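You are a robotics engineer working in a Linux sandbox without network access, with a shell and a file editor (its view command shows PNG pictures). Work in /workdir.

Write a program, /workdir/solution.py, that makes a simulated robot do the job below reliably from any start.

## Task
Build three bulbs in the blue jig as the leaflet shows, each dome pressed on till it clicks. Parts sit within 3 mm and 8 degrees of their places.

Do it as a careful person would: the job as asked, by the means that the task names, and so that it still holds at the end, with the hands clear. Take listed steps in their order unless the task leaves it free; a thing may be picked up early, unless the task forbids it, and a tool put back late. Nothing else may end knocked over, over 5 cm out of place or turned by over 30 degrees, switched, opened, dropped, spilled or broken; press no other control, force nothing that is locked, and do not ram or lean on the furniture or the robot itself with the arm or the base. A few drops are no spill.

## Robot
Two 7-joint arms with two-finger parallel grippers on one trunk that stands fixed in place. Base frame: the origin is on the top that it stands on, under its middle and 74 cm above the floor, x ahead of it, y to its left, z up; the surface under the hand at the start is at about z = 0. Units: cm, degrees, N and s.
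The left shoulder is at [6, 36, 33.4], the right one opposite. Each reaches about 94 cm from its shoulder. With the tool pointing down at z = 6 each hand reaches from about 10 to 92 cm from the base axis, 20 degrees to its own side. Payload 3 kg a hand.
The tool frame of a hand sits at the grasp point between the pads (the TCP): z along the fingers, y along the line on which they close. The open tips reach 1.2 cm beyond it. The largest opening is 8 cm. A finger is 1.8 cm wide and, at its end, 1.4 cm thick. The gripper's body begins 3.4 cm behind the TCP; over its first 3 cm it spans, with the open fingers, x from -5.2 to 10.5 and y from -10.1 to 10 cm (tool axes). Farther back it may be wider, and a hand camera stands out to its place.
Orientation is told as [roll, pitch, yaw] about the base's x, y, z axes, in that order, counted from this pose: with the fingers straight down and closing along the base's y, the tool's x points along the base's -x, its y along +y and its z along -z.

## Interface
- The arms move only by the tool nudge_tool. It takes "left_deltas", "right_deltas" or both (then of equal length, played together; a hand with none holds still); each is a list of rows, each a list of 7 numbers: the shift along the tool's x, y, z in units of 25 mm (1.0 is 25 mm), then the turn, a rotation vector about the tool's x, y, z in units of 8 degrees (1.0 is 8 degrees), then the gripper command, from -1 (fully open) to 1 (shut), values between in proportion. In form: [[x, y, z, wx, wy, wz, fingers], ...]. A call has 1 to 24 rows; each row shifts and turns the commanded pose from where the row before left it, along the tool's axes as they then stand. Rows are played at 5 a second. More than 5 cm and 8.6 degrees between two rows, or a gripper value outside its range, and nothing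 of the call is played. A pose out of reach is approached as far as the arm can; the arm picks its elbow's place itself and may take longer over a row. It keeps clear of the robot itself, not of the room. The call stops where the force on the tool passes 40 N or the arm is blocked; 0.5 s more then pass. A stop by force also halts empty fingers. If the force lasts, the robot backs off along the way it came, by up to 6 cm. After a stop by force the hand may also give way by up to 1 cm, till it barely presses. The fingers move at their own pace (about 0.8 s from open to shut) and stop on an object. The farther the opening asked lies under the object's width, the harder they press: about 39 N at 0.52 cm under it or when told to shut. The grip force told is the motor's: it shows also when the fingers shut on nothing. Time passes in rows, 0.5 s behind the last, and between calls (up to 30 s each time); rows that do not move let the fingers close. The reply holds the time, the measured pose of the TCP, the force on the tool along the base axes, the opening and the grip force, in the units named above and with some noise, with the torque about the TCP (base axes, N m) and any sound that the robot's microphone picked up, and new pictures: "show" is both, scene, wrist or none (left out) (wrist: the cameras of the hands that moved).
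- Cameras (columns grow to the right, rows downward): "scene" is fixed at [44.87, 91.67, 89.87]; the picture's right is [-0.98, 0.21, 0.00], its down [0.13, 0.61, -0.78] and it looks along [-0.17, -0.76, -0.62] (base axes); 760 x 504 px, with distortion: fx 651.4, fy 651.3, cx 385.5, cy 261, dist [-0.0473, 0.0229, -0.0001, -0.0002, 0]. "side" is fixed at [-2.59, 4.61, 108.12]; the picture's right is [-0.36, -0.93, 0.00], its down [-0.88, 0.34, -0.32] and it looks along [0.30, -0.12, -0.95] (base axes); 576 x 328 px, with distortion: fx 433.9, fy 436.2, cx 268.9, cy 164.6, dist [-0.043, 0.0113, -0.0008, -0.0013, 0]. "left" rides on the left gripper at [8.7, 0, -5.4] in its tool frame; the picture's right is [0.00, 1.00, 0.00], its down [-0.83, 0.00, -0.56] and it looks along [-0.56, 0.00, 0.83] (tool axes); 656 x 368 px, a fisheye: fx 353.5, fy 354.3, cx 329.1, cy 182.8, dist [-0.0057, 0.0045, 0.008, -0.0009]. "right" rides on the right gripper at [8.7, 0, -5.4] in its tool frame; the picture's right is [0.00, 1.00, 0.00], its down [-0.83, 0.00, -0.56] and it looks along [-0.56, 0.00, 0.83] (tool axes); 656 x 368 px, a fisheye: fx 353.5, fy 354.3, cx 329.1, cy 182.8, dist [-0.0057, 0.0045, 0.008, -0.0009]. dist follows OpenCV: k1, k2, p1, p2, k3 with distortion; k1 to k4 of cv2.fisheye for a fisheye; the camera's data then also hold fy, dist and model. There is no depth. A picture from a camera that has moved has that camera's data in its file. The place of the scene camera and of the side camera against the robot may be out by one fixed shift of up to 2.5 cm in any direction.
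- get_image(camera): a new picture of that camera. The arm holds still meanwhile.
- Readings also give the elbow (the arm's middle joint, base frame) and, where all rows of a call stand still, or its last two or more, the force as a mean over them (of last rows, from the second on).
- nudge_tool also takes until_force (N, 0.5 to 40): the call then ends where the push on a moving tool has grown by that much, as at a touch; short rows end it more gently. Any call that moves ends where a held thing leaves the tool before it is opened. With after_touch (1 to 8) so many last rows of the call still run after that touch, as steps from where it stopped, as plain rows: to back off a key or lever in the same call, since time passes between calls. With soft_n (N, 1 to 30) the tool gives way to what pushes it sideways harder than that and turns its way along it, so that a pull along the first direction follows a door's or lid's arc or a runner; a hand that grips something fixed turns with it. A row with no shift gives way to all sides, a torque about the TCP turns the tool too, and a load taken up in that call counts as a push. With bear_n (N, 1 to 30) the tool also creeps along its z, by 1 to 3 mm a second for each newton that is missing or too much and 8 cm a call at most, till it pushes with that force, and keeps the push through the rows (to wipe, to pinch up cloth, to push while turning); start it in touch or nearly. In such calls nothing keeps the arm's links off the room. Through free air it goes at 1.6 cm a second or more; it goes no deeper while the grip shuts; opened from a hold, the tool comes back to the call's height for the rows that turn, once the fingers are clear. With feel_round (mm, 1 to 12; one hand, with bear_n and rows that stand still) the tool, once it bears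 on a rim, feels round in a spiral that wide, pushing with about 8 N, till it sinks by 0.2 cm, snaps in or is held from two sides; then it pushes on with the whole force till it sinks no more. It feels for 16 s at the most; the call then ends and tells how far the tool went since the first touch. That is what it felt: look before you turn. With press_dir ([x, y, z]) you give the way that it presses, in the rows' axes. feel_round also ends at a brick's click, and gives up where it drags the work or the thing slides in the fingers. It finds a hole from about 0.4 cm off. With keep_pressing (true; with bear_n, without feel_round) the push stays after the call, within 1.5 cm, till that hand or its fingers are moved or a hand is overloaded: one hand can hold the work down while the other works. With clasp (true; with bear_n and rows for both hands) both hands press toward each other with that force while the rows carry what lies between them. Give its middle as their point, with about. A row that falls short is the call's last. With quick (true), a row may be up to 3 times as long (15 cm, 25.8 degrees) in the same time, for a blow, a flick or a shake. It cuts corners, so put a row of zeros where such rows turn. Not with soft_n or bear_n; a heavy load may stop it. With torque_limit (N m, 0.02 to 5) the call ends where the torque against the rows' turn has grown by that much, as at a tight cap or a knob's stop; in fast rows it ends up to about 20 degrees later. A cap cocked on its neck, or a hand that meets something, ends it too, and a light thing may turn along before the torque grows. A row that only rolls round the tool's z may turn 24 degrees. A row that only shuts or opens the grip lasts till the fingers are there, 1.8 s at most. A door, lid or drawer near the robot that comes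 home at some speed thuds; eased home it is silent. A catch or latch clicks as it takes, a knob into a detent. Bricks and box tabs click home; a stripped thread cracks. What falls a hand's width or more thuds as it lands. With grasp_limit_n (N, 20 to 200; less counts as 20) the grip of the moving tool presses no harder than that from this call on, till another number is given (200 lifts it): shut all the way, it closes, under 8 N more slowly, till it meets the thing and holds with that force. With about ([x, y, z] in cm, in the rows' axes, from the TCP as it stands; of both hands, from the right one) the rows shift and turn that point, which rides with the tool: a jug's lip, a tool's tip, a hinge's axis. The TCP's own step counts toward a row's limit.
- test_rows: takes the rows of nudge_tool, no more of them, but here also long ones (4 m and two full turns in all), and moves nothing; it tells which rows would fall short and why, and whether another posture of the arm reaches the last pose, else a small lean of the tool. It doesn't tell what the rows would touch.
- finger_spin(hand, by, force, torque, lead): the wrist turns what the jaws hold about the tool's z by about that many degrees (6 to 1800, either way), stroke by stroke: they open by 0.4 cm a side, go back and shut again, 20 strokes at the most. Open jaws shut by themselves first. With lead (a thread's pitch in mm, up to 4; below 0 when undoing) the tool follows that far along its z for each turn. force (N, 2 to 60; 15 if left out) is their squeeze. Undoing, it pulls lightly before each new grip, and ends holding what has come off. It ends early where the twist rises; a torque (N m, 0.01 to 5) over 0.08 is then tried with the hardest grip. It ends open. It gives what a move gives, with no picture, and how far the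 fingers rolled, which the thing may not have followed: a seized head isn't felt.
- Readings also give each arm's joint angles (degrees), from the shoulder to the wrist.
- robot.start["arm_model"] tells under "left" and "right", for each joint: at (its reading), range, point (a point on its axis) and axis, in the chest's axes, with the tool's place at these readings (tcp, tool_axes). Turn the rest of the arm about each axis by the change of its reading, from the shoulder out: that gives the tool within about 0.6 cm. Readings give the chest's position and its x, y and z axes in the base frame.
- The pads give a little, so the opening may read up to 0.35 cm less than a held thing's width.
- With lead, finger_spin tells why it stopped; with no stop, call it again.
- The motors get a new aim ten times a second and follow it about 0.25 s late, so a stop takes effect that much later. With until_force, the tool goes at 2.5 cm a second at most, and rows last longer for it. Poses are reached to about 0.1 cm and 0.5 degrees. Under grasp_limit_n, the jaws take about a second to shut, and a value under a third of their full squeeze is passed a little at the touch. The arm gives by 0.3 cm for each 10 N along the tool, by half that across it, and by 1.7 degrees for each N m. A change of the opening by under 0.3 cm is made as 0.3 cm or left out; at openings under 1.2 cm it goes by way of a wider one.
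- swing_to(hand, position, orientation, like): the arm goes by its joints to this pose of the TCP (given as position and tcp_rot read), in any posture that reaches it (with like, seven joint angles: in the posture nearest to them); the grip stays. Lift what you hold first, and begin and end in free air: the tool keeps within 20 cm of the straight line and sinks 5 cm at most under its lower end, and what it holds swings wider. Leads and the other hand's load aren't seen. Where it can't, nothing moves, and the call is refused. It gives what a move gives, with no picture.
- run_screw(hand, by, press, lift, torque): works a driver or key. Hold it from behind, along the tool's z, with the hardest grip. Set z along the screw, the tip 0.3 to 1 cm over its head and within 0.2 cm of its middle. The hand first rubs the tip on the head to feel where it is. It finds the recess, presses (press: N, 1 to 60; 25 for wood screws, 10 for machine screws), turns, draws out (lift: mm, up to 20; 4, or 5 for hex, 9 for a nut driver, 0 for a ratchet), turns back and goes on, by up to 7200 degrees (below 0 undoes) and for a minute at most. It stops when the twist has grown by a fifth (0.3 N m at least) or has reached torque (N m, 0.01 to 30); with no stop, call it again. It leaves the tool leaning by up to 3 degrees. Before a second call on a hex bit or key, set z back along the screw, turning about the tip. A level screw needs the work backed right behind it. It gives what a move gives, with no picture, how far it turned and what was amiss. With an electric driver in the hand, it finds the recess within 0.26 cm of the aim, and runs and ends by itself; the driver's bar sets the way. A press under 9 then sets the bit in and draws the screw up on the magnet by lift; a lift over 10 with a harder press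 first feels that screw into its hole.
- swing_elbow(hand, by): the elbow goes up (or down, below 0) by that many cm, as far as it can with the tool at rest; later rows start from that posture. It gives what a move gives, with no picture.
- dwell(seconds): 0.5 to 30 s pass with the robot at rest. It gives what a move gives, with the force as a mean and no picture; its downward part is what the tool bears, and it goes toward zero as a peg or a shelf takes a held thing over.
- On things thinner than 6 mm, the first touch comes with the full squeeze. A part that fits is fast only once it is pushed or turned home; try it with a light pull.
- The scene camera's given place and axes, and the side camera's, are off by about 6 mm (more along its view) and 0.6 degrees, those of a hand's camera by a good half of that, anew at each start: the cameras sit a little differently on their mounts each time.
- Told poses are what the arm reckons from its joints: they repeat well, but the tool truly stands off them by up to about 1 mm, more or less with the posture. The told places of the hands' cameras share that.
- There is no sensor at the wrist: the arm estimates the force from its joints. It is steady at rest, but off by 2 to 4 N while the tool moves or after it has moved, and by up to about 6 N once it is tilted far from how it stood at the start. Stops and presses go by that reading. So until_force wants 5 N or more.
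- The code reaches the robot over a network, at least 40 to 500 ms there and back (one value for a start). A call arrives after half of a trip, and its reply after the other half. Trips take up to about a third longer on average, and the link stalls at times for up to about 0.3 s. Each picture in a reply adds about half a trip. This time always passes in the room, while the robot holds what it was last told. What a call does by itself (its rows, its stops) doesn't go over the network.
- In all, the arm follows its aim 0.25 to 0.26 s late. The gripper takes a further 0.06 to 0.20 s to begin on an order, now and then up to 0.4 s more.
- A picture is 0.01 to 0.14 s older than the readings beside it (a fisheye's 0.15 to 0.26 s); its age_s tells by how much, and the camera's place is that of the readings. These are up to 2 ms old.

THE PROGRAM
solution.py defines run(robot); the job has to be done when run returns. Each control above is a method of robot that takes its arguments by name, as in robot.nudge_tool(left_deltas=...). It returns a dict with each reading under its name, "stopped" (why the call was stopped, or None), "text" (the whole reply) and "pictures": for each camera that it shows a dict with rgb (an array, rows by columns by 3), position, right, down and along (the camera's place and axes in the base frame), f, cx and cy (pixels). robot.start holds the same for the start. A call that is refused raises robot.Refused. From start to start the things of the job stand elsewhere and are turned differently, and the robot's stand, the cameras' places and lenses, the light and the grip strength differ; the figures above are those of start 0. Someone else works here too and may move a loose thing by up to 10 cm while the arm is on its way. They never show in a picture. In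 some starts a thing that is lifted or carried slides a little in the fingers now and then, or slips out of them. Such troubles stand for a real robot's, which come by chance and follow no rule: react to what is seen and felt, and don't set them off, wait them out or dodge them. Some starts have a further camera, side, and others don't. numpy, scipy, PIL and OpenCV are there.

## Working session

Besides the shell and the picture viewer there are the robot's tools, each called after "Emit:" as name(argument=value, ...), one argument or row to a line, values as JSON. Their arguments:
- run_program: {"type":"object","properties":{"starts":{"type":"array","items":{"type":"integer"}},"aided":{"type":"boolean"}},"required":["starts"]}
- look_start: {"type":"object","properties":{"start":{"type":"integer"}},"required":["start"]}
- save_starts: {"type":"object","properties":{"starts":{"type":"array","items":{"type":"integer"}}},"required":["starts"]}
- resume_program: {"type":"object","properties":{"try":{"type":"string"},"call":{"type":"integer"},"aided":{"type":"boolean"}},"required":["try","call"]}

Start 0 reads:
clock: 0.0
left_position: [59.27, 11.8, 32.11]
left_tcp_rot: [0.0, 0.0, 0.0]
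left_ft_force: [0.0, 0.0, 0.0]
left_torque: [0.0, 0.0, 0.0]
left_width: 8.0
left_finger_force: 0.1
left_joint angles: [20.1, 6.9, 4.5, 111.5, -0.6, 61.6, 24.9]
left_elbow: [16.99, 31.3, 63.8]
right_position: [58.08, -27.8, 32.75]
right_tcp_rot: [0.0, 0.0, 0.0]
right_ft_force: [0.0, 0.0, 0.0]
right_torque: [0.0, 0.0, 0.0]
right_width: 8.0
right_finger_force: 0.0
right_joint angles: [4.6, -3.1, 4.3, 122.9, 0.3, 60.2, 8.7]
right_elbow: [12.41, -34.89, 65.4]
chest position: [-0.01, -0.01, 33.4]
chest axes: [[1.0, 0.0, 0.0], [0.0, 1.0, 0.0], [0.0, 0.0, 1.0]]
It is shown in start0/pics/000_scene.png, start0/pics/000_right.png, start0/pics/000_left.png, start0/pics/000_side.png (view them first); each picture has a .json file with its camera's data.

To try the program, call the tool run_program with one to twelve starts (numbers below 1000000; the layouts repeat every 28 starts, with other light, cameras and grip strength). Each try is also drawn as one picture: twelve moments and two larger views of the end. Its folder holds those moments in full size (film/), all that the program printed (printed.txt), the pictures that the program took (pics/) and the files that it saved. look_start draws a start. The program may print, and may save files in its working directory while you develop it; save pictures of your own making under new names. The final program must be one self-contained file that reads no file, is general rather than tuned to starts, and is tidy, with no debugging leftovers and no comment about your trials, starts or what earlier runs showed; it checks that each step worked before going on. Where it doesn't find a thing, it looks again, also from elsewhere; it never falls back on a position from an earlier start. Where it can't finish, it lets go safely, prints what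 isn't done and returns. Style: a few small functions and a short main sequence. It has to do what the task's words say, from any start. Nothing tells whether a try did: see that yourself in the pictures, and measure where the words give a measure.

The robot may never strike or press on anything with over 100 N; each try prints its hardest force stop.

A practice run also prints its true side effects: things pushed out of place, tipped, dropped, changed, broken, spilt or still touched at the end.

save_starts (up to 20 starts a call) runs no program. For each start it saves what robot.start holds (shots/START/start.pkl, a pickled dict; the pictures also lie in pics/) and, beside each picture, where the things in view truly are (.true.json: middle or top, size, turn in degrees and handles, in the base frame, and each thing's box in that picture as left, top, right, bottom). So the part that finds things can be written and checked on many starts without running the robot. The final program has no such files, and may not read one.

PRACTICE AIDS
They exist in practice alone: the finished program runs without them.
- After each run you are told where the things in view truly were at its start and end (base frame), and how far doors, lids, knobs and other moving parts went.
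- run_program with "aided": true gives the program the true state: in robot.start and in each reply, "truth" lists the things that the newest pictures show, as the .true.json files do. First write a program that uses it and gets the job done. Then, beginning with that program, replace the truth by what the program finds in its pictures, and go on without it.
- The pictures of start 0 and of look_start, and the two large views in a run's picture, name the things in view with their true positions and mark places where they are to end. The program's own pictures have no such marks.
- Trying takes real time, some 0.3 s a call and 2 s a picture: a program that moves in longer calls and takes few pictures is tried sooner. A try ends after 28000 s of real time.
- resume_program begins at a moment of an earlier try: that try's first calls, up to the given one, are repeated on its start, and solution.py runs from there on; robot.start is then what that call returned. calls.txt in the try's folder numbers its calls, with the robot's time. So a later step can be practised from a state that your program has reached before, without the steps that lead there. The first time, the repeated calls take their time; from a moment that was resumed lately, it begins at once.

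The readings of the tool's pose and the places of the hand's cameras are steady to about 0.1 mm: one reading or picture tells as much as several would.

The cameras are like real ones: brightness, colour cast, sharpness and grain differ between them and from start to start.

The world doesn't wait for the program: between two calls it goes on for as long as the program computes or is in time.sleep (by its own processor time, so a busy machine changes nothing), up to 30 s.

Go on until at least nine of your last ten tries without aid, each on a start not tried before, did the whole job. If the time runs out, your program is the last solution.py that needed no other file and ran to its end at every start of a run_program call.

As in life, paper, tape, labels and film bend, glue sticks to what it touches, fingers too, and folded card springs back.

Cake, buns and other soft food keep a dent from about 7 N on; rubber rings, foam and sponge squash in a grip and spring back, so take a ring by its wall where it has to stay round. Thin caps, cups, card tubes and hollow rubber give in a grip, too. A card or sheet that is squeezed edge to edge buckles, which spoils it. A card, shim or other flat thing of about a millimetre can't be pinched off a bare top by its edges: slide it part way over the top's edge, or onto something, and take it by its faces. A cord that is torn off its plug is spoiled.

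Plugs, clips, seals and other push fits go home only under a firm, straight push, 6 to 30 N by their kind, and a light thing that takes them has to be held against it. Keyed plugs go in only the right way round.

```bash
cd /workdir; ls -laR . | head -50; for f in start0/pics/*.json; do echo $f; cat $f; echo; done; nproc; free -g; python3 -c "import cv2, numpy, scipy; print(cv2.__version__, numpy.__version__, scipy.__version__)"
```

```text
.:
total 16
drwxr-xr-x  4 agent agent 4096 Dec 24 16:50 .
drwxr-xr-x 22 root  root  4096 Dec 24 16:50 ..
drwxr-xr-x  2 agent agent 4096 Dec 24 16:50 pics
drwxr-xr-x  3 agent agent 4096 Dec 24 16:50 start0

./pics:
total 8
drwxr-xr-x 2 agent agent 4096 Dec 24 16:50 .
drwxr-xr-x 4 agent agent 4096 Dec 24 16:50 ..

./start0:
total 12
drwxr-xr-x 3 agent agent 4096 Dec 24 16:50 .
drwxr-xr-x 4 agent agent 4096 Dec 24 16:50 ..
drwxr-xr-x 2 agent agent 4096 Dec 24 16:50 pics

./start0/pics:
total 1376
drwxr-xr-x 2 agent agent   4096 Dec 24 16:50 .
drwxr-xr-x 3 agent agent   4096 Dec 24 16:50 ..
-rw-r--r-- 1 agent agent    268 Jan  1  1970 000_left.json
-rw-r--r-- 1 agent agent 258036 Jan  1  1970 000_left.png
-rw-r--r-- 1 agent agent    271 Jan  1  1970 000_right.json
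-rw-r--r-- 1 agent agent 319708 Jan  1  1970 000_right.png
-rw-r--r-- 1 agent agent    274 Jan  1  1970 000_scene.json
-rw-r--r-- 1 agent agent 512898 Jan  1  1970 000_scene.png
-rw-r--r-- 1 agent agent    275 Jan  1  1970 000_side.json
-rw-r--r-- 1 agent agent 285270 Jan  1  1970 000_side.png
start0/pics/000_left.json
{"position": [50.63, 11.68, 37.36], "right": [0.0006, 1.0, -0.0004], "down": [0.826, -0.0002, 0.5636], "along": [0.5636, -0.0007, -0.826], "f": 353.5, "cx": 329.1, "cy": 182.8, "fy": 354.3, "dist": [-0.0057, 0.0045, 0.008, -0.0009], "model": "fisheye", "age_s": 0.178}
start0/pics/000_right.json
{"position": [49.41, -27.79, 38.04], "right": [0.0004, 1.0, -0.0003], "down": [0.8266, -0.0001, 0.5629], "along": [0.5629, -0.0005, -0.8266], "f": 353.5, "cx": 329.1, "cy": 182.8, "fy": 354.3, "dist": [-0.0057, 0.0045, 0.008, -0.0009], "model": "fisheye", "age_s": 0.186}
start0/pics/000_scene.json
{"position": [44.87, 91.67, 89.87], "right": [-0.977, 0.2134, 0.0], "down": [0.1334, 0.6105, -0.7807], "along": [-0.1666, -0.7627, -0.6249], "f": 651.4, "cx": 385.5, "cy": 261.0, "fy": 651.3, "dist": [-0.0473, 0.0229, -0.0001, -0.0002, 0], "model": "radial", "age_s": 0.026}
start0/pics/000_side.json
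{"position": [-2.59, 4.61, 108.12], "right": [-0.3617, -0.9323, 0.0], "down": [-0.8831, 0.3426, -0.3204], "along": [0.2987, -0.1159, -0.9473], "f": 433.9, "cx": 268.9, "cy": 164.6, "fy": 436.2, "dist": [-0.043, 0.0113, -0.0008, -0.0013, 0], "model": "radial", "age_s": 0.031}
2
               total        used        free      shared  buff/cache   available
Mem:               3           0           3           0           0           3
Swap:              0           0           0
4.12.0 2.3.5 1.16.1
```

View /workdir/start0/pics/000_scene.png

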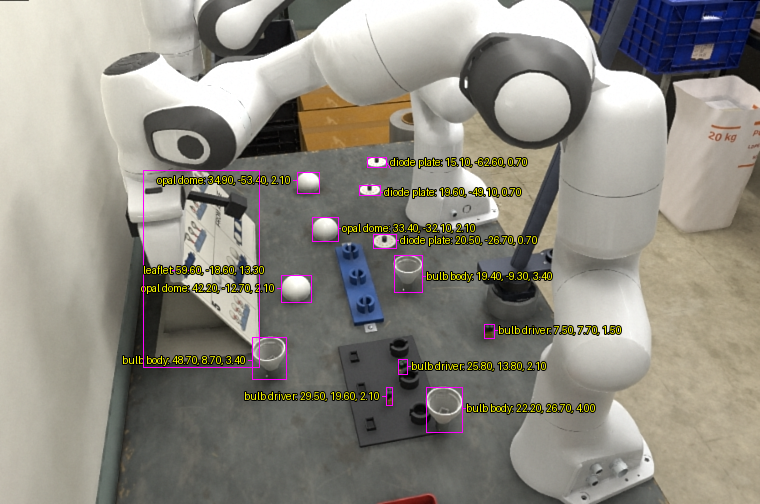

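View /workdir/start0/pics/000_right.png

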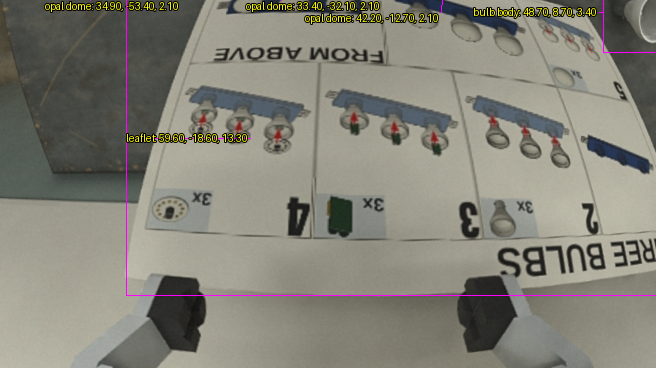

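View /workdir/start0/pics/000_left.png

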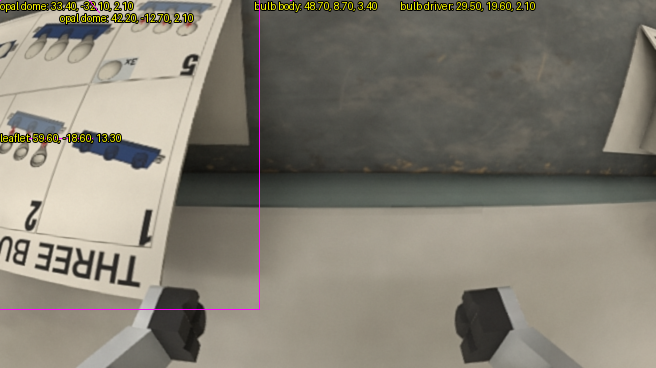

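View /workdir/start0/pics/000_side.png

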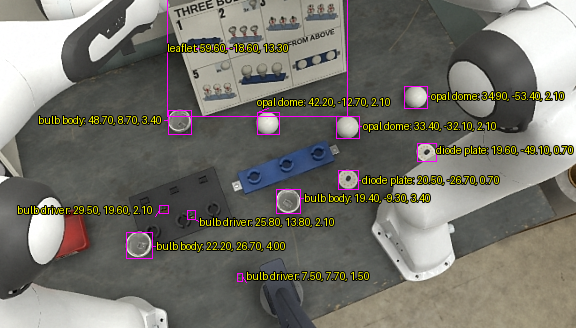

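Emit:
save_starts(
  starts=[0,1,2,3,4,5,6,7,8,9,10,11,12,13],
)

```text
shots/0: start.pkl, pics/000_scene.true.json, pics/000_right.true.json, pics/000_left.true.json, pics/000_side.true.json
shots/1: start.pkl, pics/000_scene.true.json, pics/000_right.true.json, pics/000_left.true.json, pics/000_side.true.json
shots/2: start.pkl, pics/000_scene.true.json, pics/000_right.true.json, pics/000_left.true.json, pics/000_side.true.json
shots/3: start.pkl, pics/000_scene.true.json, pics/000_right.true.json, pics/000_left.true.json, pics/000_side.true.json
shots/4: start.pkl, pics/000_scene.true.json, pics/000_right.true.json, pics/000_left.true.json, pics/000_side.true.json
shots/5: start.pkl, pics/000_scene.true.json, pics/000_right.true.json, pics/000_left.true.json, pics/000_side.true.json
shots/6: start.pkl, pics/000_scene.true.json, pics/000_right.true.json, pics/000_left.true.json, pics/000_side.true.json
shots/7: start.pkl, pics/000_scene.true.json, pics/000_right.true.json, pics/000_left.true.json, pics/000_side.true.json
shots/8: start.pkl, pics/000_scene.true.json, pics/000_right.true.json, pics/000_left.true.json, pics/000_side.true.json
shots/9: start.pkl, pics/000_scene.true.json, pics/000_right.true.json, pics/000_left.true.json, pics/000_side.true.json
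shots/10: start.pkl, pics/000_scene.true.json, pics/000_right.true.json, pics/000_left.true.json, pics/000_side.true.json
shots/11: start.pkl, pics/000_scene.true.json, pics/000_right.true.json, pics/000_left.true.json, pics/000_side.true.json
shots/12: start.pkl, pics/000_scene.true.json, pics/000_right.true.json, pics/000_left.true.json, pics/000_side.true.json
shots/13: start.pkl, pics/000_scene.true.json, pics/000_right.true.json, pics/000_left.true.json, pics/000_side.true.json
```

Emit:
save_starts(
  starts=[14,15,16,17,18,19,20,21,22,23,24,25,26,27],
)

```text
shots/14: start.pkl, pics/000_scene.true.json, pics/000_right.true.json, pics/000_left.true.json, pics/000_side.true.json
shots/15: start.pkl, pics/000_scene.true.json, pics/000_right.true.json, pics/000_left.true.json, pics/000_side.true.json
shots/16: start.pkl, pics/000_scene.true.json, pics/000_right.true.json, pics/000_left.true.json, pics/000_side.true.json
shots/17: start.pkl, pics/000_scene.true.json, pics/000_right.true.json, pics/000_left.true.json, pics/000_side.true.json
shots/18: start.pkl, pics/000_scene.true.json, pics/000_right.true.json, pics/000_left.true.json, pics/000_side.true.json
shots/19: start.pkl, pics/000_scene.true.json, pics/000_right.true.json, pics/000_left.true.json, pics/000_side.true.json
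shots/20: start.pkl, pics/000_scene.true.json, pics/000_right.true.json, pics/000_left.true.json, pics/000_side.true.json
shots/21: start.pkl, pics/000_scene.true.json, pics/000_right.true.json, pics/000_left.true.json, pics/000_side.true.json
shots/22: start.pkl, pics/000_scene.true.json, pics/000_right.true.json, pics/000_left.true.json, pics/000_side.true.json
shots/23: start.pkl, pics/000_scene.true.json, pics/000_right.true.json, pics/000_left.true.json, pics/000_side.true.json
shots/24: start.pkl, pics/000_scene.true.json, pics/000_right.true.json, pics/000_left.true.json, pics/000_side.true.json
shots/25: start.pkl, pics/000_scene.true.json, pics/000_right.true.json, pics/000_left.true.json, pics/000_side.true.json
shots/26: start.pkl, pics/000_scene.true.json, pics/000_right.true.json, pics/000_left.true.json, pics/000_side.true.json
shots/27: start.pkl, pics/000_scene.true.json, pics/000_right.true.json, pics/000_left.true.json, pics/000_side.true.json
```

```bash
cd /workdir; ls -R shots/0; cat shots/0/pics/000_scene.true.json; echo; python3 -c "
import pickle
s=pickle.load(open('shots/0/start.pkl','rb'))
for k,v in s.items():
    if k=='pictures':
        for c,p in v.items(): print(c,{a:(b if a!='rgb' else b.shape) for a,b in p.items()})
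    else: print(k,repr(v))
"
```

```text
shots/0:
pics
start.pkl

shots/0/pics:
000_left.json
000_left.png
000_left.true.json
000_right.json
000_right.png
000_right.true.json
000_scene.json
000_scene.png
000_scene.true.json
000_side.json
000_side.png
000_side.true.json
{"time_s": 0.0, "things": [{"name": "bulb body", "centre": [48.7, 8.7, 3.4], "size": [5.7, 5.7, 6.8], "yaw": -147.0, "tilt": 0, "foot_top_z": [0.0, 6.8], "box": [252, 337, 286, 379]}, {"name": "bulb driver", "centre": [7.5, 7.7, 1.5], "size": [1.6, 0.9, 3.0], "yaw": -10.0, "tilt": 0, "foot_top_z": [0.0, 3.0], "box": [484, 324, 494, 338]}, {"name": "diode plate", "centre": [20.5, -26.7, 0.7], "size": [5.1, 5.1, 1.4], "yaw": -174.0, "tilt": 0, "foot_top_z": [0.0, 1.4], "box": [373, 234, 396, 248]}, {"name": "bulb body", "centre": [22.2, 26.7, 4.0], "size": [5.7, 5.7, 6.8], "yaw": 54.0, "tilt": 0, "foot_top_z": [0.6, 7.4], "box": [426, 387, 462, 432]}, {"name": "bulb driver", "centre": [29.5, 19.6, 2.1], "size": [1.6, 0.9, 3.0], "yaw": 80.0, "tilt": 0, "foot_top_z": [0.6, 3.6], "box": [386, 387, 392, 405]}, {"name": "diode plate", "centre": [19.6, -49.1, 0.7], "size": [5.1, 5.1, 1.4], "yaw": -68.0, "tilt": 0, "foot_top_z": [0.0, 1.4], "box": [359, 185, 380, 195]}, {"name": "bulb body", "centre": [19.4, -9.3, 3.4], "size": [5.7, 5.7, 6.8], "yaw": -141.0, "tilt": 0, "foot_top_z": [0.0, 6.8], "box": [394, 255, 422, 292]}, {"name": "bulb driver", "centre": [25.8, 13.8, 2.1], "size": [1.6, 0.9, 3.0], "yaw": 21.0, "tilt": 0, "foot_top_z": [0.6, 3.6], "box": [398, 359, 407, 374]}, {"name": "diode plate", "centre": [15.1, -62.6, 0.7], "size": [5.1, 5.1, 1.4], "yaw": 139.0, "tilt": 0, "foot_top_z": [0.0, 1.4], "box": [367, 157, 386, 167]}, {"name": "opal dome", "centre": [33.4, -32.1, 2.1], "size": [5.9, 5.9, 4.1], "yaw":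 -107.0, "tilt": 0, "foot_top_z": [0.0, 4.1], "box": [312, 217, 338, 241]}, {"name": "opal dome", "centre": [42.2, -12.7, 2.1], "size": [5.9, 5.9, 4.1], "yaw": -163.0, "tilt": 0, "foot_top_z": [0.0, 4.1], "box": [281, 275, 311, 302]}, {"name": "opal dome", "centre": [34.9, -53.4, 2.1], "size": [5.9, 5.9, 4.1], "yaw": -72.0, "tilt": 0, "foot_top_z": [0.0, 4.1], "box": [297, 172, 319, 193]}, {"name": "leaflet", "centre": [59.6, -18.6, 13.3], "size": [42.0, 19.3, 26.5], "yaw": -92.0, "tilt": 0, "foot_top_z": [0.0, 26.5], "box": [143, 170, 259, 367]}]}
stopped None
text 'clock: 0.0\nleft_position: [59.27, 11.8, 32.11]\nleft_tcp_rot: [0.0, 0.0, 0.0]\nleft_ft_force: [0.0, 0.0, 0.0]\nleft_torque: [0.0, 0.0, 0.0]\nleft_width: 8.0\nleft_finger_force: 0.1\nleft_joint angles: [20.1, 6.9, 4.5, 111.5, -0.6, 61.6, 24.9]\nleft_elbow: [16.99, 31.3, 63.8]\nright_position: [58.08, -27.8, 32.75]\nright_tcp_rot: [0.0, 0.0, 0.0]\nright_ft_force: [0.0, 0.0, 0.0]\nright_torque: [0.0, 0.0, 0.0]\nright_width: 8.0\nright_finger_force: 0.0\nright_joint angles: [4.6, -3.1, 4.3, 122.9, 0.3, 60.2, 8.7]\nright_elbow: [12.41, -34.89, 65.4]\nchest position: [-0.01, -0.01, 33.4]\nchest axes: [[1.0, 0.0, 0.0], [0.0, 1.0, 0.0], [0.0, 0.0, 1.0]]'
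clock 0.0
left_position [59.27, 11.8, 32.11]
left_tcp_rot [0.0, 0.0, 0.0]
left_ft_force [0.0, 0.0, 0.0]
left_torque [0.0, 0.0, 0.0]
left_width 8.0
left_finger_force 0.1
left_joint angles [20.1, 6.9, 4.5, 111.5, -0.6, 61.6, 24.9]
left_elbow [16.99, 31.3, 63.8]
right_position [58.08, -27.8, 32.75]
right_tcp_rot [0.0, 0.0, 0.0]
right_ft_force [0.0, 0.0, 0.0]
right_torque [0.0, 0.0, 0.0]
right_width 8.0
right_finger_force 0.0
right_joint angles [4.6, -3.1, 4.3, 122.9, 0.3, 60.2, 8.7]
right_elbow [12.41, -34.89, 65.4]
chest position [-0.01, -0.01, 33.4]
chest axes [[1.0, 0.0, 0.0], [0.0, 1.0, 0.0], [0.0, 0.0, 1.0]]
scene {'position': array([44.87, 91.67, 89.87]), 'right': array([-0.977 ,  0.2134,  0.    ]), 'down': array([ 0.1334,  0.6105, -0.7807]), 'along': array([-0.1666, -0.7627, -0.6249]), 'f': 651.4, 'cx': 385.5, 'cy': 261.0, 'fy': 651.3, 'dist': array([-0.0473,  0.0229, -0.0001, -0.0002,  0.    ]), 'model': 'radial', 'age_s': 0.026, 'rgb': (504, 760, 3)}
right {'position': array([ 49.41, -27.79,  38.04]), 'right': array([ 4.e-04,  1.e+00, -3.e-04]), 'down': array([ 8.266e-01, -1.000e-04,  5.629e-01]), 'along': array([ 5.629e-01, -5.000e-04, -8.266e-01]), 'f': 353.5, 'cx': 329.1, 'cy': 182.8, 'fy': 354.3, 'dist': array([-0.0057,  0.0045,  0.008 , -0.0009]), 'model': 'fisheye', 'age_s': 0.186, 'rgb': (368, 656, 3)}
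left {'position': array([50.63, 11.68, 37.36]), 'right': array([ 6.e-04,  1.e+00, -4.e-04]), 'down': array([ 8.260e-01, -2.000e-04,  5.636e-01]), 'along': array([ 5.636e-01, -7.000e-04, -8.260e-01]), 'f': 353.5, 'cx': 329.1, 'cy': 182.8, 'fy': 354.3, 'dist': array([-0.0057,  0.0045,  0.008 , -0.0009]), 'model': 'fisheye', 'age_s': 0.178, 'rgb': (368, 656, 3)}
side {'position': array([ -2.59,   4.61, 108.12]), 'right': array([-0.3617, -0.9323,  0.    ]), 'down': array([-0.8831,  0.3426, -0.3204]), 'along': array([ 0.2987, -0.1159, -0.9473]), 'f': 433.9, 'cx': 268.9, 'cy': 164.6, 'fy': 436.2, 'dist': array([-0.043 ,  0.0113, -0.0008, -0.0013,  0.    ]), 'model': 'radial', 'age_s': 0.031, 'rgb': (328, 576, 3)}
arm_model {'left': {'at': [20.08, 6.91, 4.55, 111.47, -0.64, 61.62, 24.88], 'range': [[-164.0, 164.0], [-99.0, 99.0], [-164.0, 164.0], [6.0, 174.0], [-164.0, 164.0], [-33.0, 179.0], [-209.0, 119.0]], 'point': [[6.0, 36.0, 0.0], [6.0, 36.0, 0.0], [9.57, 34.69, 31.37], [17.02, 31.28, 30.38], [51.26, 15.49, 19.4], [51.26, 15.49, 19.4], [59.25, 11.78, 8.71]], 'axis': [[0.0, 0.0, -1.0], [0.3433, 0.9392, 0.0], [-0.1131, 0.0413, -0.9927], [0.4161, 0.9093, -0.0095], [-0.7983, 0.3703, 0.475], [0.421, 0.9071, 0.0002], [-0.0004, -0.0001, 1.0]], 'slides': [False, False, False, False, False, False, False], 'tcp': [59.25, 11.79, -1.29], 'tool_axes': [[-1.0, 0.0003, -0.0004], [0.0003, 1.0, 0.0001], [0.0004, 0.0001, -1.0]]}, 'right': {'at': [4.62, -3.11, 4.26, 122.92, 0.27, 60.2, 8.75], 'range': [[-164.0, 164.0], [-99.0, 99.0], [-164.0, 164.0], [6.0, 174.0], [-164.0, 164.0], [-33.0, 179.0], [-209.0, 119.0]], 'point': [[6.0, -36.0, 0.0], [6.0, -36.0, 0.0], [4.29, -36.14, 31.56], [12.43, -34.87, 32.0], [49.41, -29.14, 20.07], [49.41, -29.14, 20.07], [58.1, -27.8, 9.36]], 'axis': [[0.0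, 0.0, 1.0], [-0.0806, 0.9967, 0.0], [-0.0541, -0.0044, 0.9985], [-0.1543, 0.988, -0.004], [0.8575, 0.1319, -0.4972], [-0.152, 0.9884, 0.0001], [-0.0003, 0.0001, -1.0]], 'slides': [False, False, False, False, False, False, False], 'tcp': [58.1, -27.8, -0.64], 'tool_axes': [[-1.0, 0.0001, 0.0003], [0.0001, 1.0, 0.0001], [-0.0003, 0.0001, -1.0]]}}
```

```bash
cd /workdir; mkdir -p dev; python3 -c "
import pickle, json, numpy as np, cv2
ims=[]
for i in range(28):
    s=pickle.load(open(f'shots/{i}/start.pkl','rb'))
    print(i, {c:(p['rgb'].shape[:2], np.round(p['position']).tolist(), round(p['f']), p['model']) for c,p in s['pictures'].items()}, s['left_position'], s['right_position'], s['left_tcp_rot'], s['right_tcp_rot'], s['chest position'])
    im=cv2.resize(s['pictures']['scene']['rgb'],(760,504))[:,:,::-1].copy()
    cv2.putText(im,str(i),(10,30),0,1,(0,0,255),2)
    ims.append(im)
for k in range(0,28,4):
    cv2.imwrite(f'dev/scenes{k//4}.png', np.vstack([np.hstack(ims[k:k+2]),np.hstack(ims[k+2:k+4])]))
"
```

```text
0 {'scene': ((504, 760), [45.0, 92.0, 90.0], 651, 'radial'), 'right': ((368, 656), [49.0, -28.0, 38.0], 354, 'fisheye'), 'left': ((368, 656), [51.0, 12.0, 37.0], 354, 'fisheye'), 'side': ((328, 576), [-3.0, 5.0, 108.0], 434, 'radial')} [59.27, 11.8, 32.11] [58.08, -27.8, 32.75] [0.0, 0.0, 0.0] [0.0, 0.0, 0.0] [-0.01, -0.01, 33.4]
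1 {'scene': ((504, 760), [14.0, -85.0, 71.0], 444, 'radial'), 'right': ((368, 656), [39.0, -29.0, 32.0], 354, 'fisheye'), 'left': ((368, 656), [46.0, 10.0, 34.0], 354, 'fisheye'), 'side': ((328, 576), [7.0, 3.0, 102.0], 333, 'radial')} [55.07, 10.01, 28.5] [47.9, -28.97, 27.17] [0.0, 0.0, 0.1] [0.0, 0.0, 0.0] [0.01, 0.01, 33.4]
2 {'scene': ((504, 760), [-37.0, -46.0, 127.0], 619, 'radial'), 'right': ((368, 656), [61.0, -36.0, 29.0], 354, 'fisheye'), 'left': ((368, 656), [26.0, 53.0, 37.0], 354, 'fisheye'), 'side': ((328, 576), [1.0, -0.0, 117.0], 359, 'radial')} [34.36, 53.26, 31.85] [69.45, -35.98, 24.12] [0.0, 0.0, 0.1] [0.0, 0.0, 0.1] [0.0, 0.0, 33.4]
3 {'scene': ((504, 760), [-9.0, -1.0, 86.0], 409, 'radial'), 'right': ((368, 656), [42.0, -15.0, 39.0], 354, 'fisheye'), 'left': ((368, 656), [46.0, 39.0, 33.0], 354, 'fisheye'), 'side': ((328, 576), [16.0, 8.0, 117.0], 429, 'radial')} [54.52, 39.27, 28.17] [50.94, -15.28, 33.96] [0.0, 0.0, 0.0] [0.0, 0.1, 0.0] [-0.02, 0.02, 33.41]
4 {'scene': ((504, 760), [30.0, -104.0, 113.0], 651, 'radial'), 'right': ((368, 656), [45.0, -42.0, 35.0], 354, 'fisheye'), 'left': ((368, 656), [50.0, 6.0, 31.0], 354, 'fisheye'), 'side': ((328, 576), [-83.0, -190.0, 96.0], 447, 'radial')} [58.8, 5.79, 25.23] [53.28, -41.98, 29.76] [0.0, 0.0, 0.0] [0.0, 0.0, 0.0] [-0.0, -0.01, 33.43]
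5 {'scene': ((504, 760), [40.0, -125.0, 88.0], 651, 'radial'), 'right': ((368, 656), [51.0, -35.0, 40.0], 354, 'fisheye'), 'left': ((368, 656), [37.0, 16.0, 39.0], 354, 'fisheye'), 'side': ((328, 576), [-14.0, 33.0, 95.0], 272, 'radial')} [45.9, 15.74, 33.95] [60.12, -35.43, 34.45] [0.0, 0.0, 0.0] [0.0, -0.1, 0.1] [0.01, -0.0, 33.41]
6 {'scene': ((504, 760), [62.0, -118.0, 78.0], 535, 'radial'), 'right': ((368, 656), [-2.0, -78.0, 37.0], 354, 'fisheye'), 'left': ((368, 656), [46.0, -11.0, 36.0], 354, 'fisheye'), 'side': ((328, 576), [9.0, 23.0, 78.0], 447, 'radial')} [54.84, -11.11, 30.85] [6.89, -77.97, 31.85] [-0.1, 0.0, 0.0] [0.0, 0.0, 0.0] [0.01, 0.0, 33.37]
7 {'scene': ((504, 760), [-8.0, 0.0, 87.0], 307, 'radial'), 'right': ((368, 656), [57.0, -15.0, 39.0], 354, 'fisheye'), 'left': ((368, 656), [49.0, 35.0, 37.0], 354, 'fisheye'), 'side': ((328, 576), [10.0, 3.0, 109.0], 317, 'radial')} [58.15, 34.97, 31.47] [65.45, -15.46, 33.62] [0.1, 0.0, -0.1] [0.0, 0.0, 0.0] [0.0, 0.02, 33.39]
8 {'scene': ((504, 760), [56.0, -101.0, 86.0], 443, 'radial'), 'right': ((368, 656), [-2.0, -78.0, 29.0], 354, 'fisheye'), 'left': ((368, 656), [52.0, -5.0, 39.0], 354, 'fisheye'), 'side': ((328, 576), [-8.0, -17.0, 144.0], 407, 'radial')} [61.12, -4.41, 33.92] [6.89, -77.99, 24.05] [0.0, 0.0, 0.0] [0.0, 0.0, -0.1] [0.0, 0.0, 33.39]
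9 {'scene': ((504, 760), [40.0, 135.0, 102.0], 651, 'radial'), 'right': ((368, 656), [39.0, -32.0, 40.0], 354, 'fisheye'), 'left': ((368, 656), [52.0, 15.0, 36.0], 354, 'fisheye'), 'side': ((328, 576), [-7.0, -0.0, 110.0], 411, 'radial')} [60.38, 15.57, 30.91] [47.84, -31.56, 35.12] [0.0, 0.0, -0.1] [0.0, 0.0, 0.0] [-0.01, 0.0, 33.41]
10 {'scene': ((504, 760), [48.0, 62.0, 65.0], 626, 'radial'), 'right': ((368, 656), [42.0, -27.0, 40.0], 354, 'fisheye'), 'left': ((368, 656), [48.0, 17.0, 35.0], 354, 'fisheye'), 'side': ((328, 576), [-1.0, 11.0, 105.0], 360, 'radial')} [56.71, 17.23, 29.27] [50.97, -26.59, 35.01] [0.0, -0.1, 0.0] [0.0, 0.0, 0.1] [-0.01, -0.0, 33.4]
11 {'scene': ((504, 760), [35.0, -132.0, 66.0], 462, 'radial'), 'right': ((368, 656), [-2.0, -78.0, 33.0], 354, 'fisheye'), 'left': ((368, 656), [40.0, -6.0, 30.0], 354, 'fisheye'), 'side': ((328, 576), [5.0, -62.0, 108.0], 438, 'radial')} [48.09, -6.52, 25.07] [6.9, -77.97, 27.85] [0.0, 0.0, 0.0] [0.0, 0.0, 0.0] [0.0, -0.0, 33.41]
12 {'scene': ((504, 760), [24.0, -80.0, 89.0], 432, 'radial'), 'right': ((368, 656), [42.0, -48.0, 31.0], 354, 'fisheye'), 'left': ((368, 656), [47.0, 6.0, 33.0], 354, 'fisheye'), 'side': ((328, 576), [3.0, -1.0, 104.0], 336, 'radial')} [55.74, 5.71, 27.9] [50.24, -48.38, 25.89] [0.0, -0.1, 0.0] [0.0, 0.0, 0.0] [0.01, -0.01, 33.4]
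13 {'scene': ((504, 760), [-23.0, 42.0, 106.0], 651, 'radial'), 'right': ((368, 656), [31.0, -54.0, 36.0], 354, 'fisheye'), 'left': ((368, 656), [57.0, -2.0, 31.0], 354, 'fisheye'), 'side': ((328, 576), [33.0, -34.0, 114.0], 407, 'radial')} [65.54, -1.94, 25.43] [40.02, -54.12, 30.86] [0.0, -0.1, -0.1] [0.0, 0.0, 0.0] [0.0, -0.01, 33.4]
14 {'scene': ((504, 760), [41.0, -67.0, 63.0], 566, 'radial'), 'right': ((368, 656), [52.0, 5.0, 36.0], 354, 'fisheye'), 'left': ((368, 656), [40.0, 45.0, 41.0], 354, 'fisheye'), 'side': ((328, 576), [-1.0, -2.0, 106.0], 366, 'radial')} [48.71, 44.83, 35.62] [60.71, 4.82, 30.78] [0.1, 0.0, 0.0] [0.0, 0.0, 0.0] [-0.01, -0.0, 33.39]
15 {'scene': ((504, 760), [-12.0, 16.0, 90.0], 516, 'radial'), 'right': ((368, 656), [31.0, -46.0, 36.0], 354, 'fisheye'), 'left': ((368, 656), [43.0, -1.0, 31.0], 354, 'fisheye'), 'side': ((328, 576), [12.0, -16.0, 146.0], 392, 'radial')} [51.73, -1.43, 25.5] [39.72, -45.57, 30.65] [-0.1, 0.0, 0.1] [0.0, 0.0, 0.1] [-0.01, -0.02, 33.4]
16 {'scene': ((504, 760), [-5.0, -118.0, 90.0], 594, 'radial'), 'right': ((368, 656), [34.0, -45.0, 31.0], 354, 'fisheye'), 'left': ((368, 656), [52.0, -10.0, 33.0], 354, 'fisheye'), 'side': ((328, 576), [24.0, -27.0, 152.0], 447, 'radial')} [60.89, -9.89, 28.14] [42.81, -44.75, 26.22] [0.0, 0.0, 0.1] [0.0, 0.0, 0.0] [-0.01, 0.01, 33.4]
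17 {'scene': ((504, 760), [44.0, -92.0, 66.0], 496, 'radial'), 'right': ((368, 656), [49.0, -34.0, 33.0], 354, 'fisheye'), 'left': ((368, 656), [47.0, 22.0, 32.0], 354, 'fisheye'), 'side': ((328, 576), [3.0, 4.0, 114.0], 447, 'radial')} [55.64, 22.17, 26.96] [58.09, -33.9, 28.05] [0.0, 0.0, 0.0] [0.0, 0.0, -0.1] [0.01, -0.0, 33.41]
18 {'scene': ((504, 760), [52.0, -136.0, 134.0], 635, 'radial'), 'right': ((368, 656), [-2.0, -78.0, 34.0], 354, 'fisheye'), 'left': ((368, 656), [49.0, -11.0, 38.0], 354, 'fisheye'), 'side': ((328, 576), [-15.0, -148.0, 123.0], 398, 'radial')} [57.64, -10.92, 33.05] [6.96, -77.97, 29.11] [0.0, 0.0, 0.0] [0.0, 0.0, 0.1] [0.0, 0.01, 33.39]
19 {'scene': ((504, 760), [-33.0, -103.0, 71.0], 568, 'radial'), 'right': ((368, 656), [37.0, -51.0, 37.0], 354, 'fisheye'), 'left': ((368, 656), [48.0, -5.0, 38.0], 354, 'fisheye'), 'side': ((328, 576), [-22.0, -47.0, 144.0], 447, 'radial')} [57.15, -4.86, 32.24] [45.82, -51.35, 31.78] [0.0, 0.0, 0.1] [-0.2, 0.0, 0.3] [-0.0, 0.0, 33.38]
20 {'scene': ((504, 760), [49.0, -136.0, 80.0], 651, 'radial'), 'right': ((368, 656), [28.0, -39.0, 31.0], 354, 'fisheye'), 'left': ((368, 656), [45.0, -1.0, 33.0], 354, 'fisheye'), 'side': ((328, 576), [-4.0, -0.0, 105.0], 363, 'radial')} [53.78, -1.4, 27.72] [37.15, -38.74, 25.96] [0.0, 0.0, 0.2] [0.0, 0.0, 0.0] [0.01, -0.0, 33.4]
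21 {'scene': ((504, 760), [19.0, 93.0, 73.0], 585, 'radial'), 'right': ((368, 656), [47.0, 9.0, 35.0], 354, 'fisheye'), 'left': ((368, 656), [37.0, 49.0, 35.0], 354, 'fisheye'), 'side': ((328, 576), [1.0, 8.0, 107.0], 390, 'radial')} [45.53, 49.44, 29.89] [55.78, 8.59, 29.23] [0.0, 0.0, 0.1] [0.0, 0.1, -0.1] [0.01, 0.01, 33.41]
22 {'scene': ((504, 760), [51.0, -92.0, 72.0], 486, 'radial'), 'right': ((368, 656), [49.0, -34.0, 40.0], 354, 'fisheye'), 'left': ((368, 656), [51.0, 13.0, 40.0], 354, 'fisheye'), 'side': ((328, 576), [-10.0, 27.0, 86.0], 327, 'radial')} [59.56, 13.04, 35.12] [58.1, -33.84, 34.68] [0.0, 0.0, 0.0] [0.0, 0.0, 0.0] [-0.02, -0.01, 33.4]
23 {'scene': ((504, 760), [29.0, 81.0, 65.0], 514, 'radial'), 'right': ((368, 656), [52.0, -22.0, 38.0], 354, 'fisheye'), 'left': ((368, 656), [46.0, 30.0, 38.0], 354, 'fisheye'), 'side': ((328, 576), [-1.0, 10.0, 107.0], 338, 'radial')} [54.32, 30.36, 33.06] [60.52, -22.48, 33.06] [0.0, 0.0, 0.0] [0.0, 0.0, 0.0] [-0.01, 0.01, 33.4]
24 {'scene': ((504, 760), [61.0, -63.0, 78.0], 543, 'radial'), 'right': ((368, 656), [56.0, -18.0, 39.0], 354, 'fisheye'), 'left': ((368, 656), [52.0, 33.0, 39.0], 354, 'fisheye'), 'side': ((328, 576), [-1.0, -5.0, 103.0], 332, 'radial')} [60.93, 33.15, 33.61] [64.59, -18.48, 33.58] [0.0, 0.1, 0.0] [-0.1, 0.0, -0.1] [0.0, 0.02, 33.41]
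25 {'scene': ((504, 760), [-9.0, -5.0, 87.0], 347, 'radial'), 'right': ((368, 656), [51.0, -29.0, 38.0], 354, 'fisheye'), 'left': ((368, 656), [45.0, 29.0, 40.0], 354, 'fisheye'), 'side': ((328, 576), [20.0, 2.0, 115.0], 350, 'radial')} [53.53, 28.68, 35.06] [59.77, -28.54, 33.13] [0.0, 0.0, -0.1] [0.0, 0.0, 0.1] [-0.0, -0.01, 33.39]
26 {'scene': ((504, 760), [26.0, -79.0, 64.0], 518, 'radial'), 'right': ((368, 656), [54.0, -5.0, 33.0], 354, 'fisheye'), 'left': ((368, 656), [39.0, 47.0, 33.0], 354, 'fisheye'), 'side': ((328, 576), [-8.0, 6.0, 107.0], 407, 'radial')} [47.91, 47.08, 27.66] [63.07, -5.48, 28.09] [0.1, 0.2, -0.1] [0.0, 0.1, -0.1] [0.0, -0.0, 33.41]
27 {'scene': ((504, 760), [-15.0, 22.0, 95.0], 651, 'radial'), 'right': ((368, 656), [40.0, -34.0, 32.0], 354, 'fisheye'), 'left': ((368, 656), [50.0, 22.0, 30.0], 354, 'fisheye'), 'side': ((328, 576), [2.0, -3.0, 146.0], 447, 'radial')} [58.36, 22.14, 25.0] [48.23, -33.86, 26.4] [0.0, 0.0, 0.1] [0.0, 0.0, 0.1] [-0.01, 0.01, 33.4]
```

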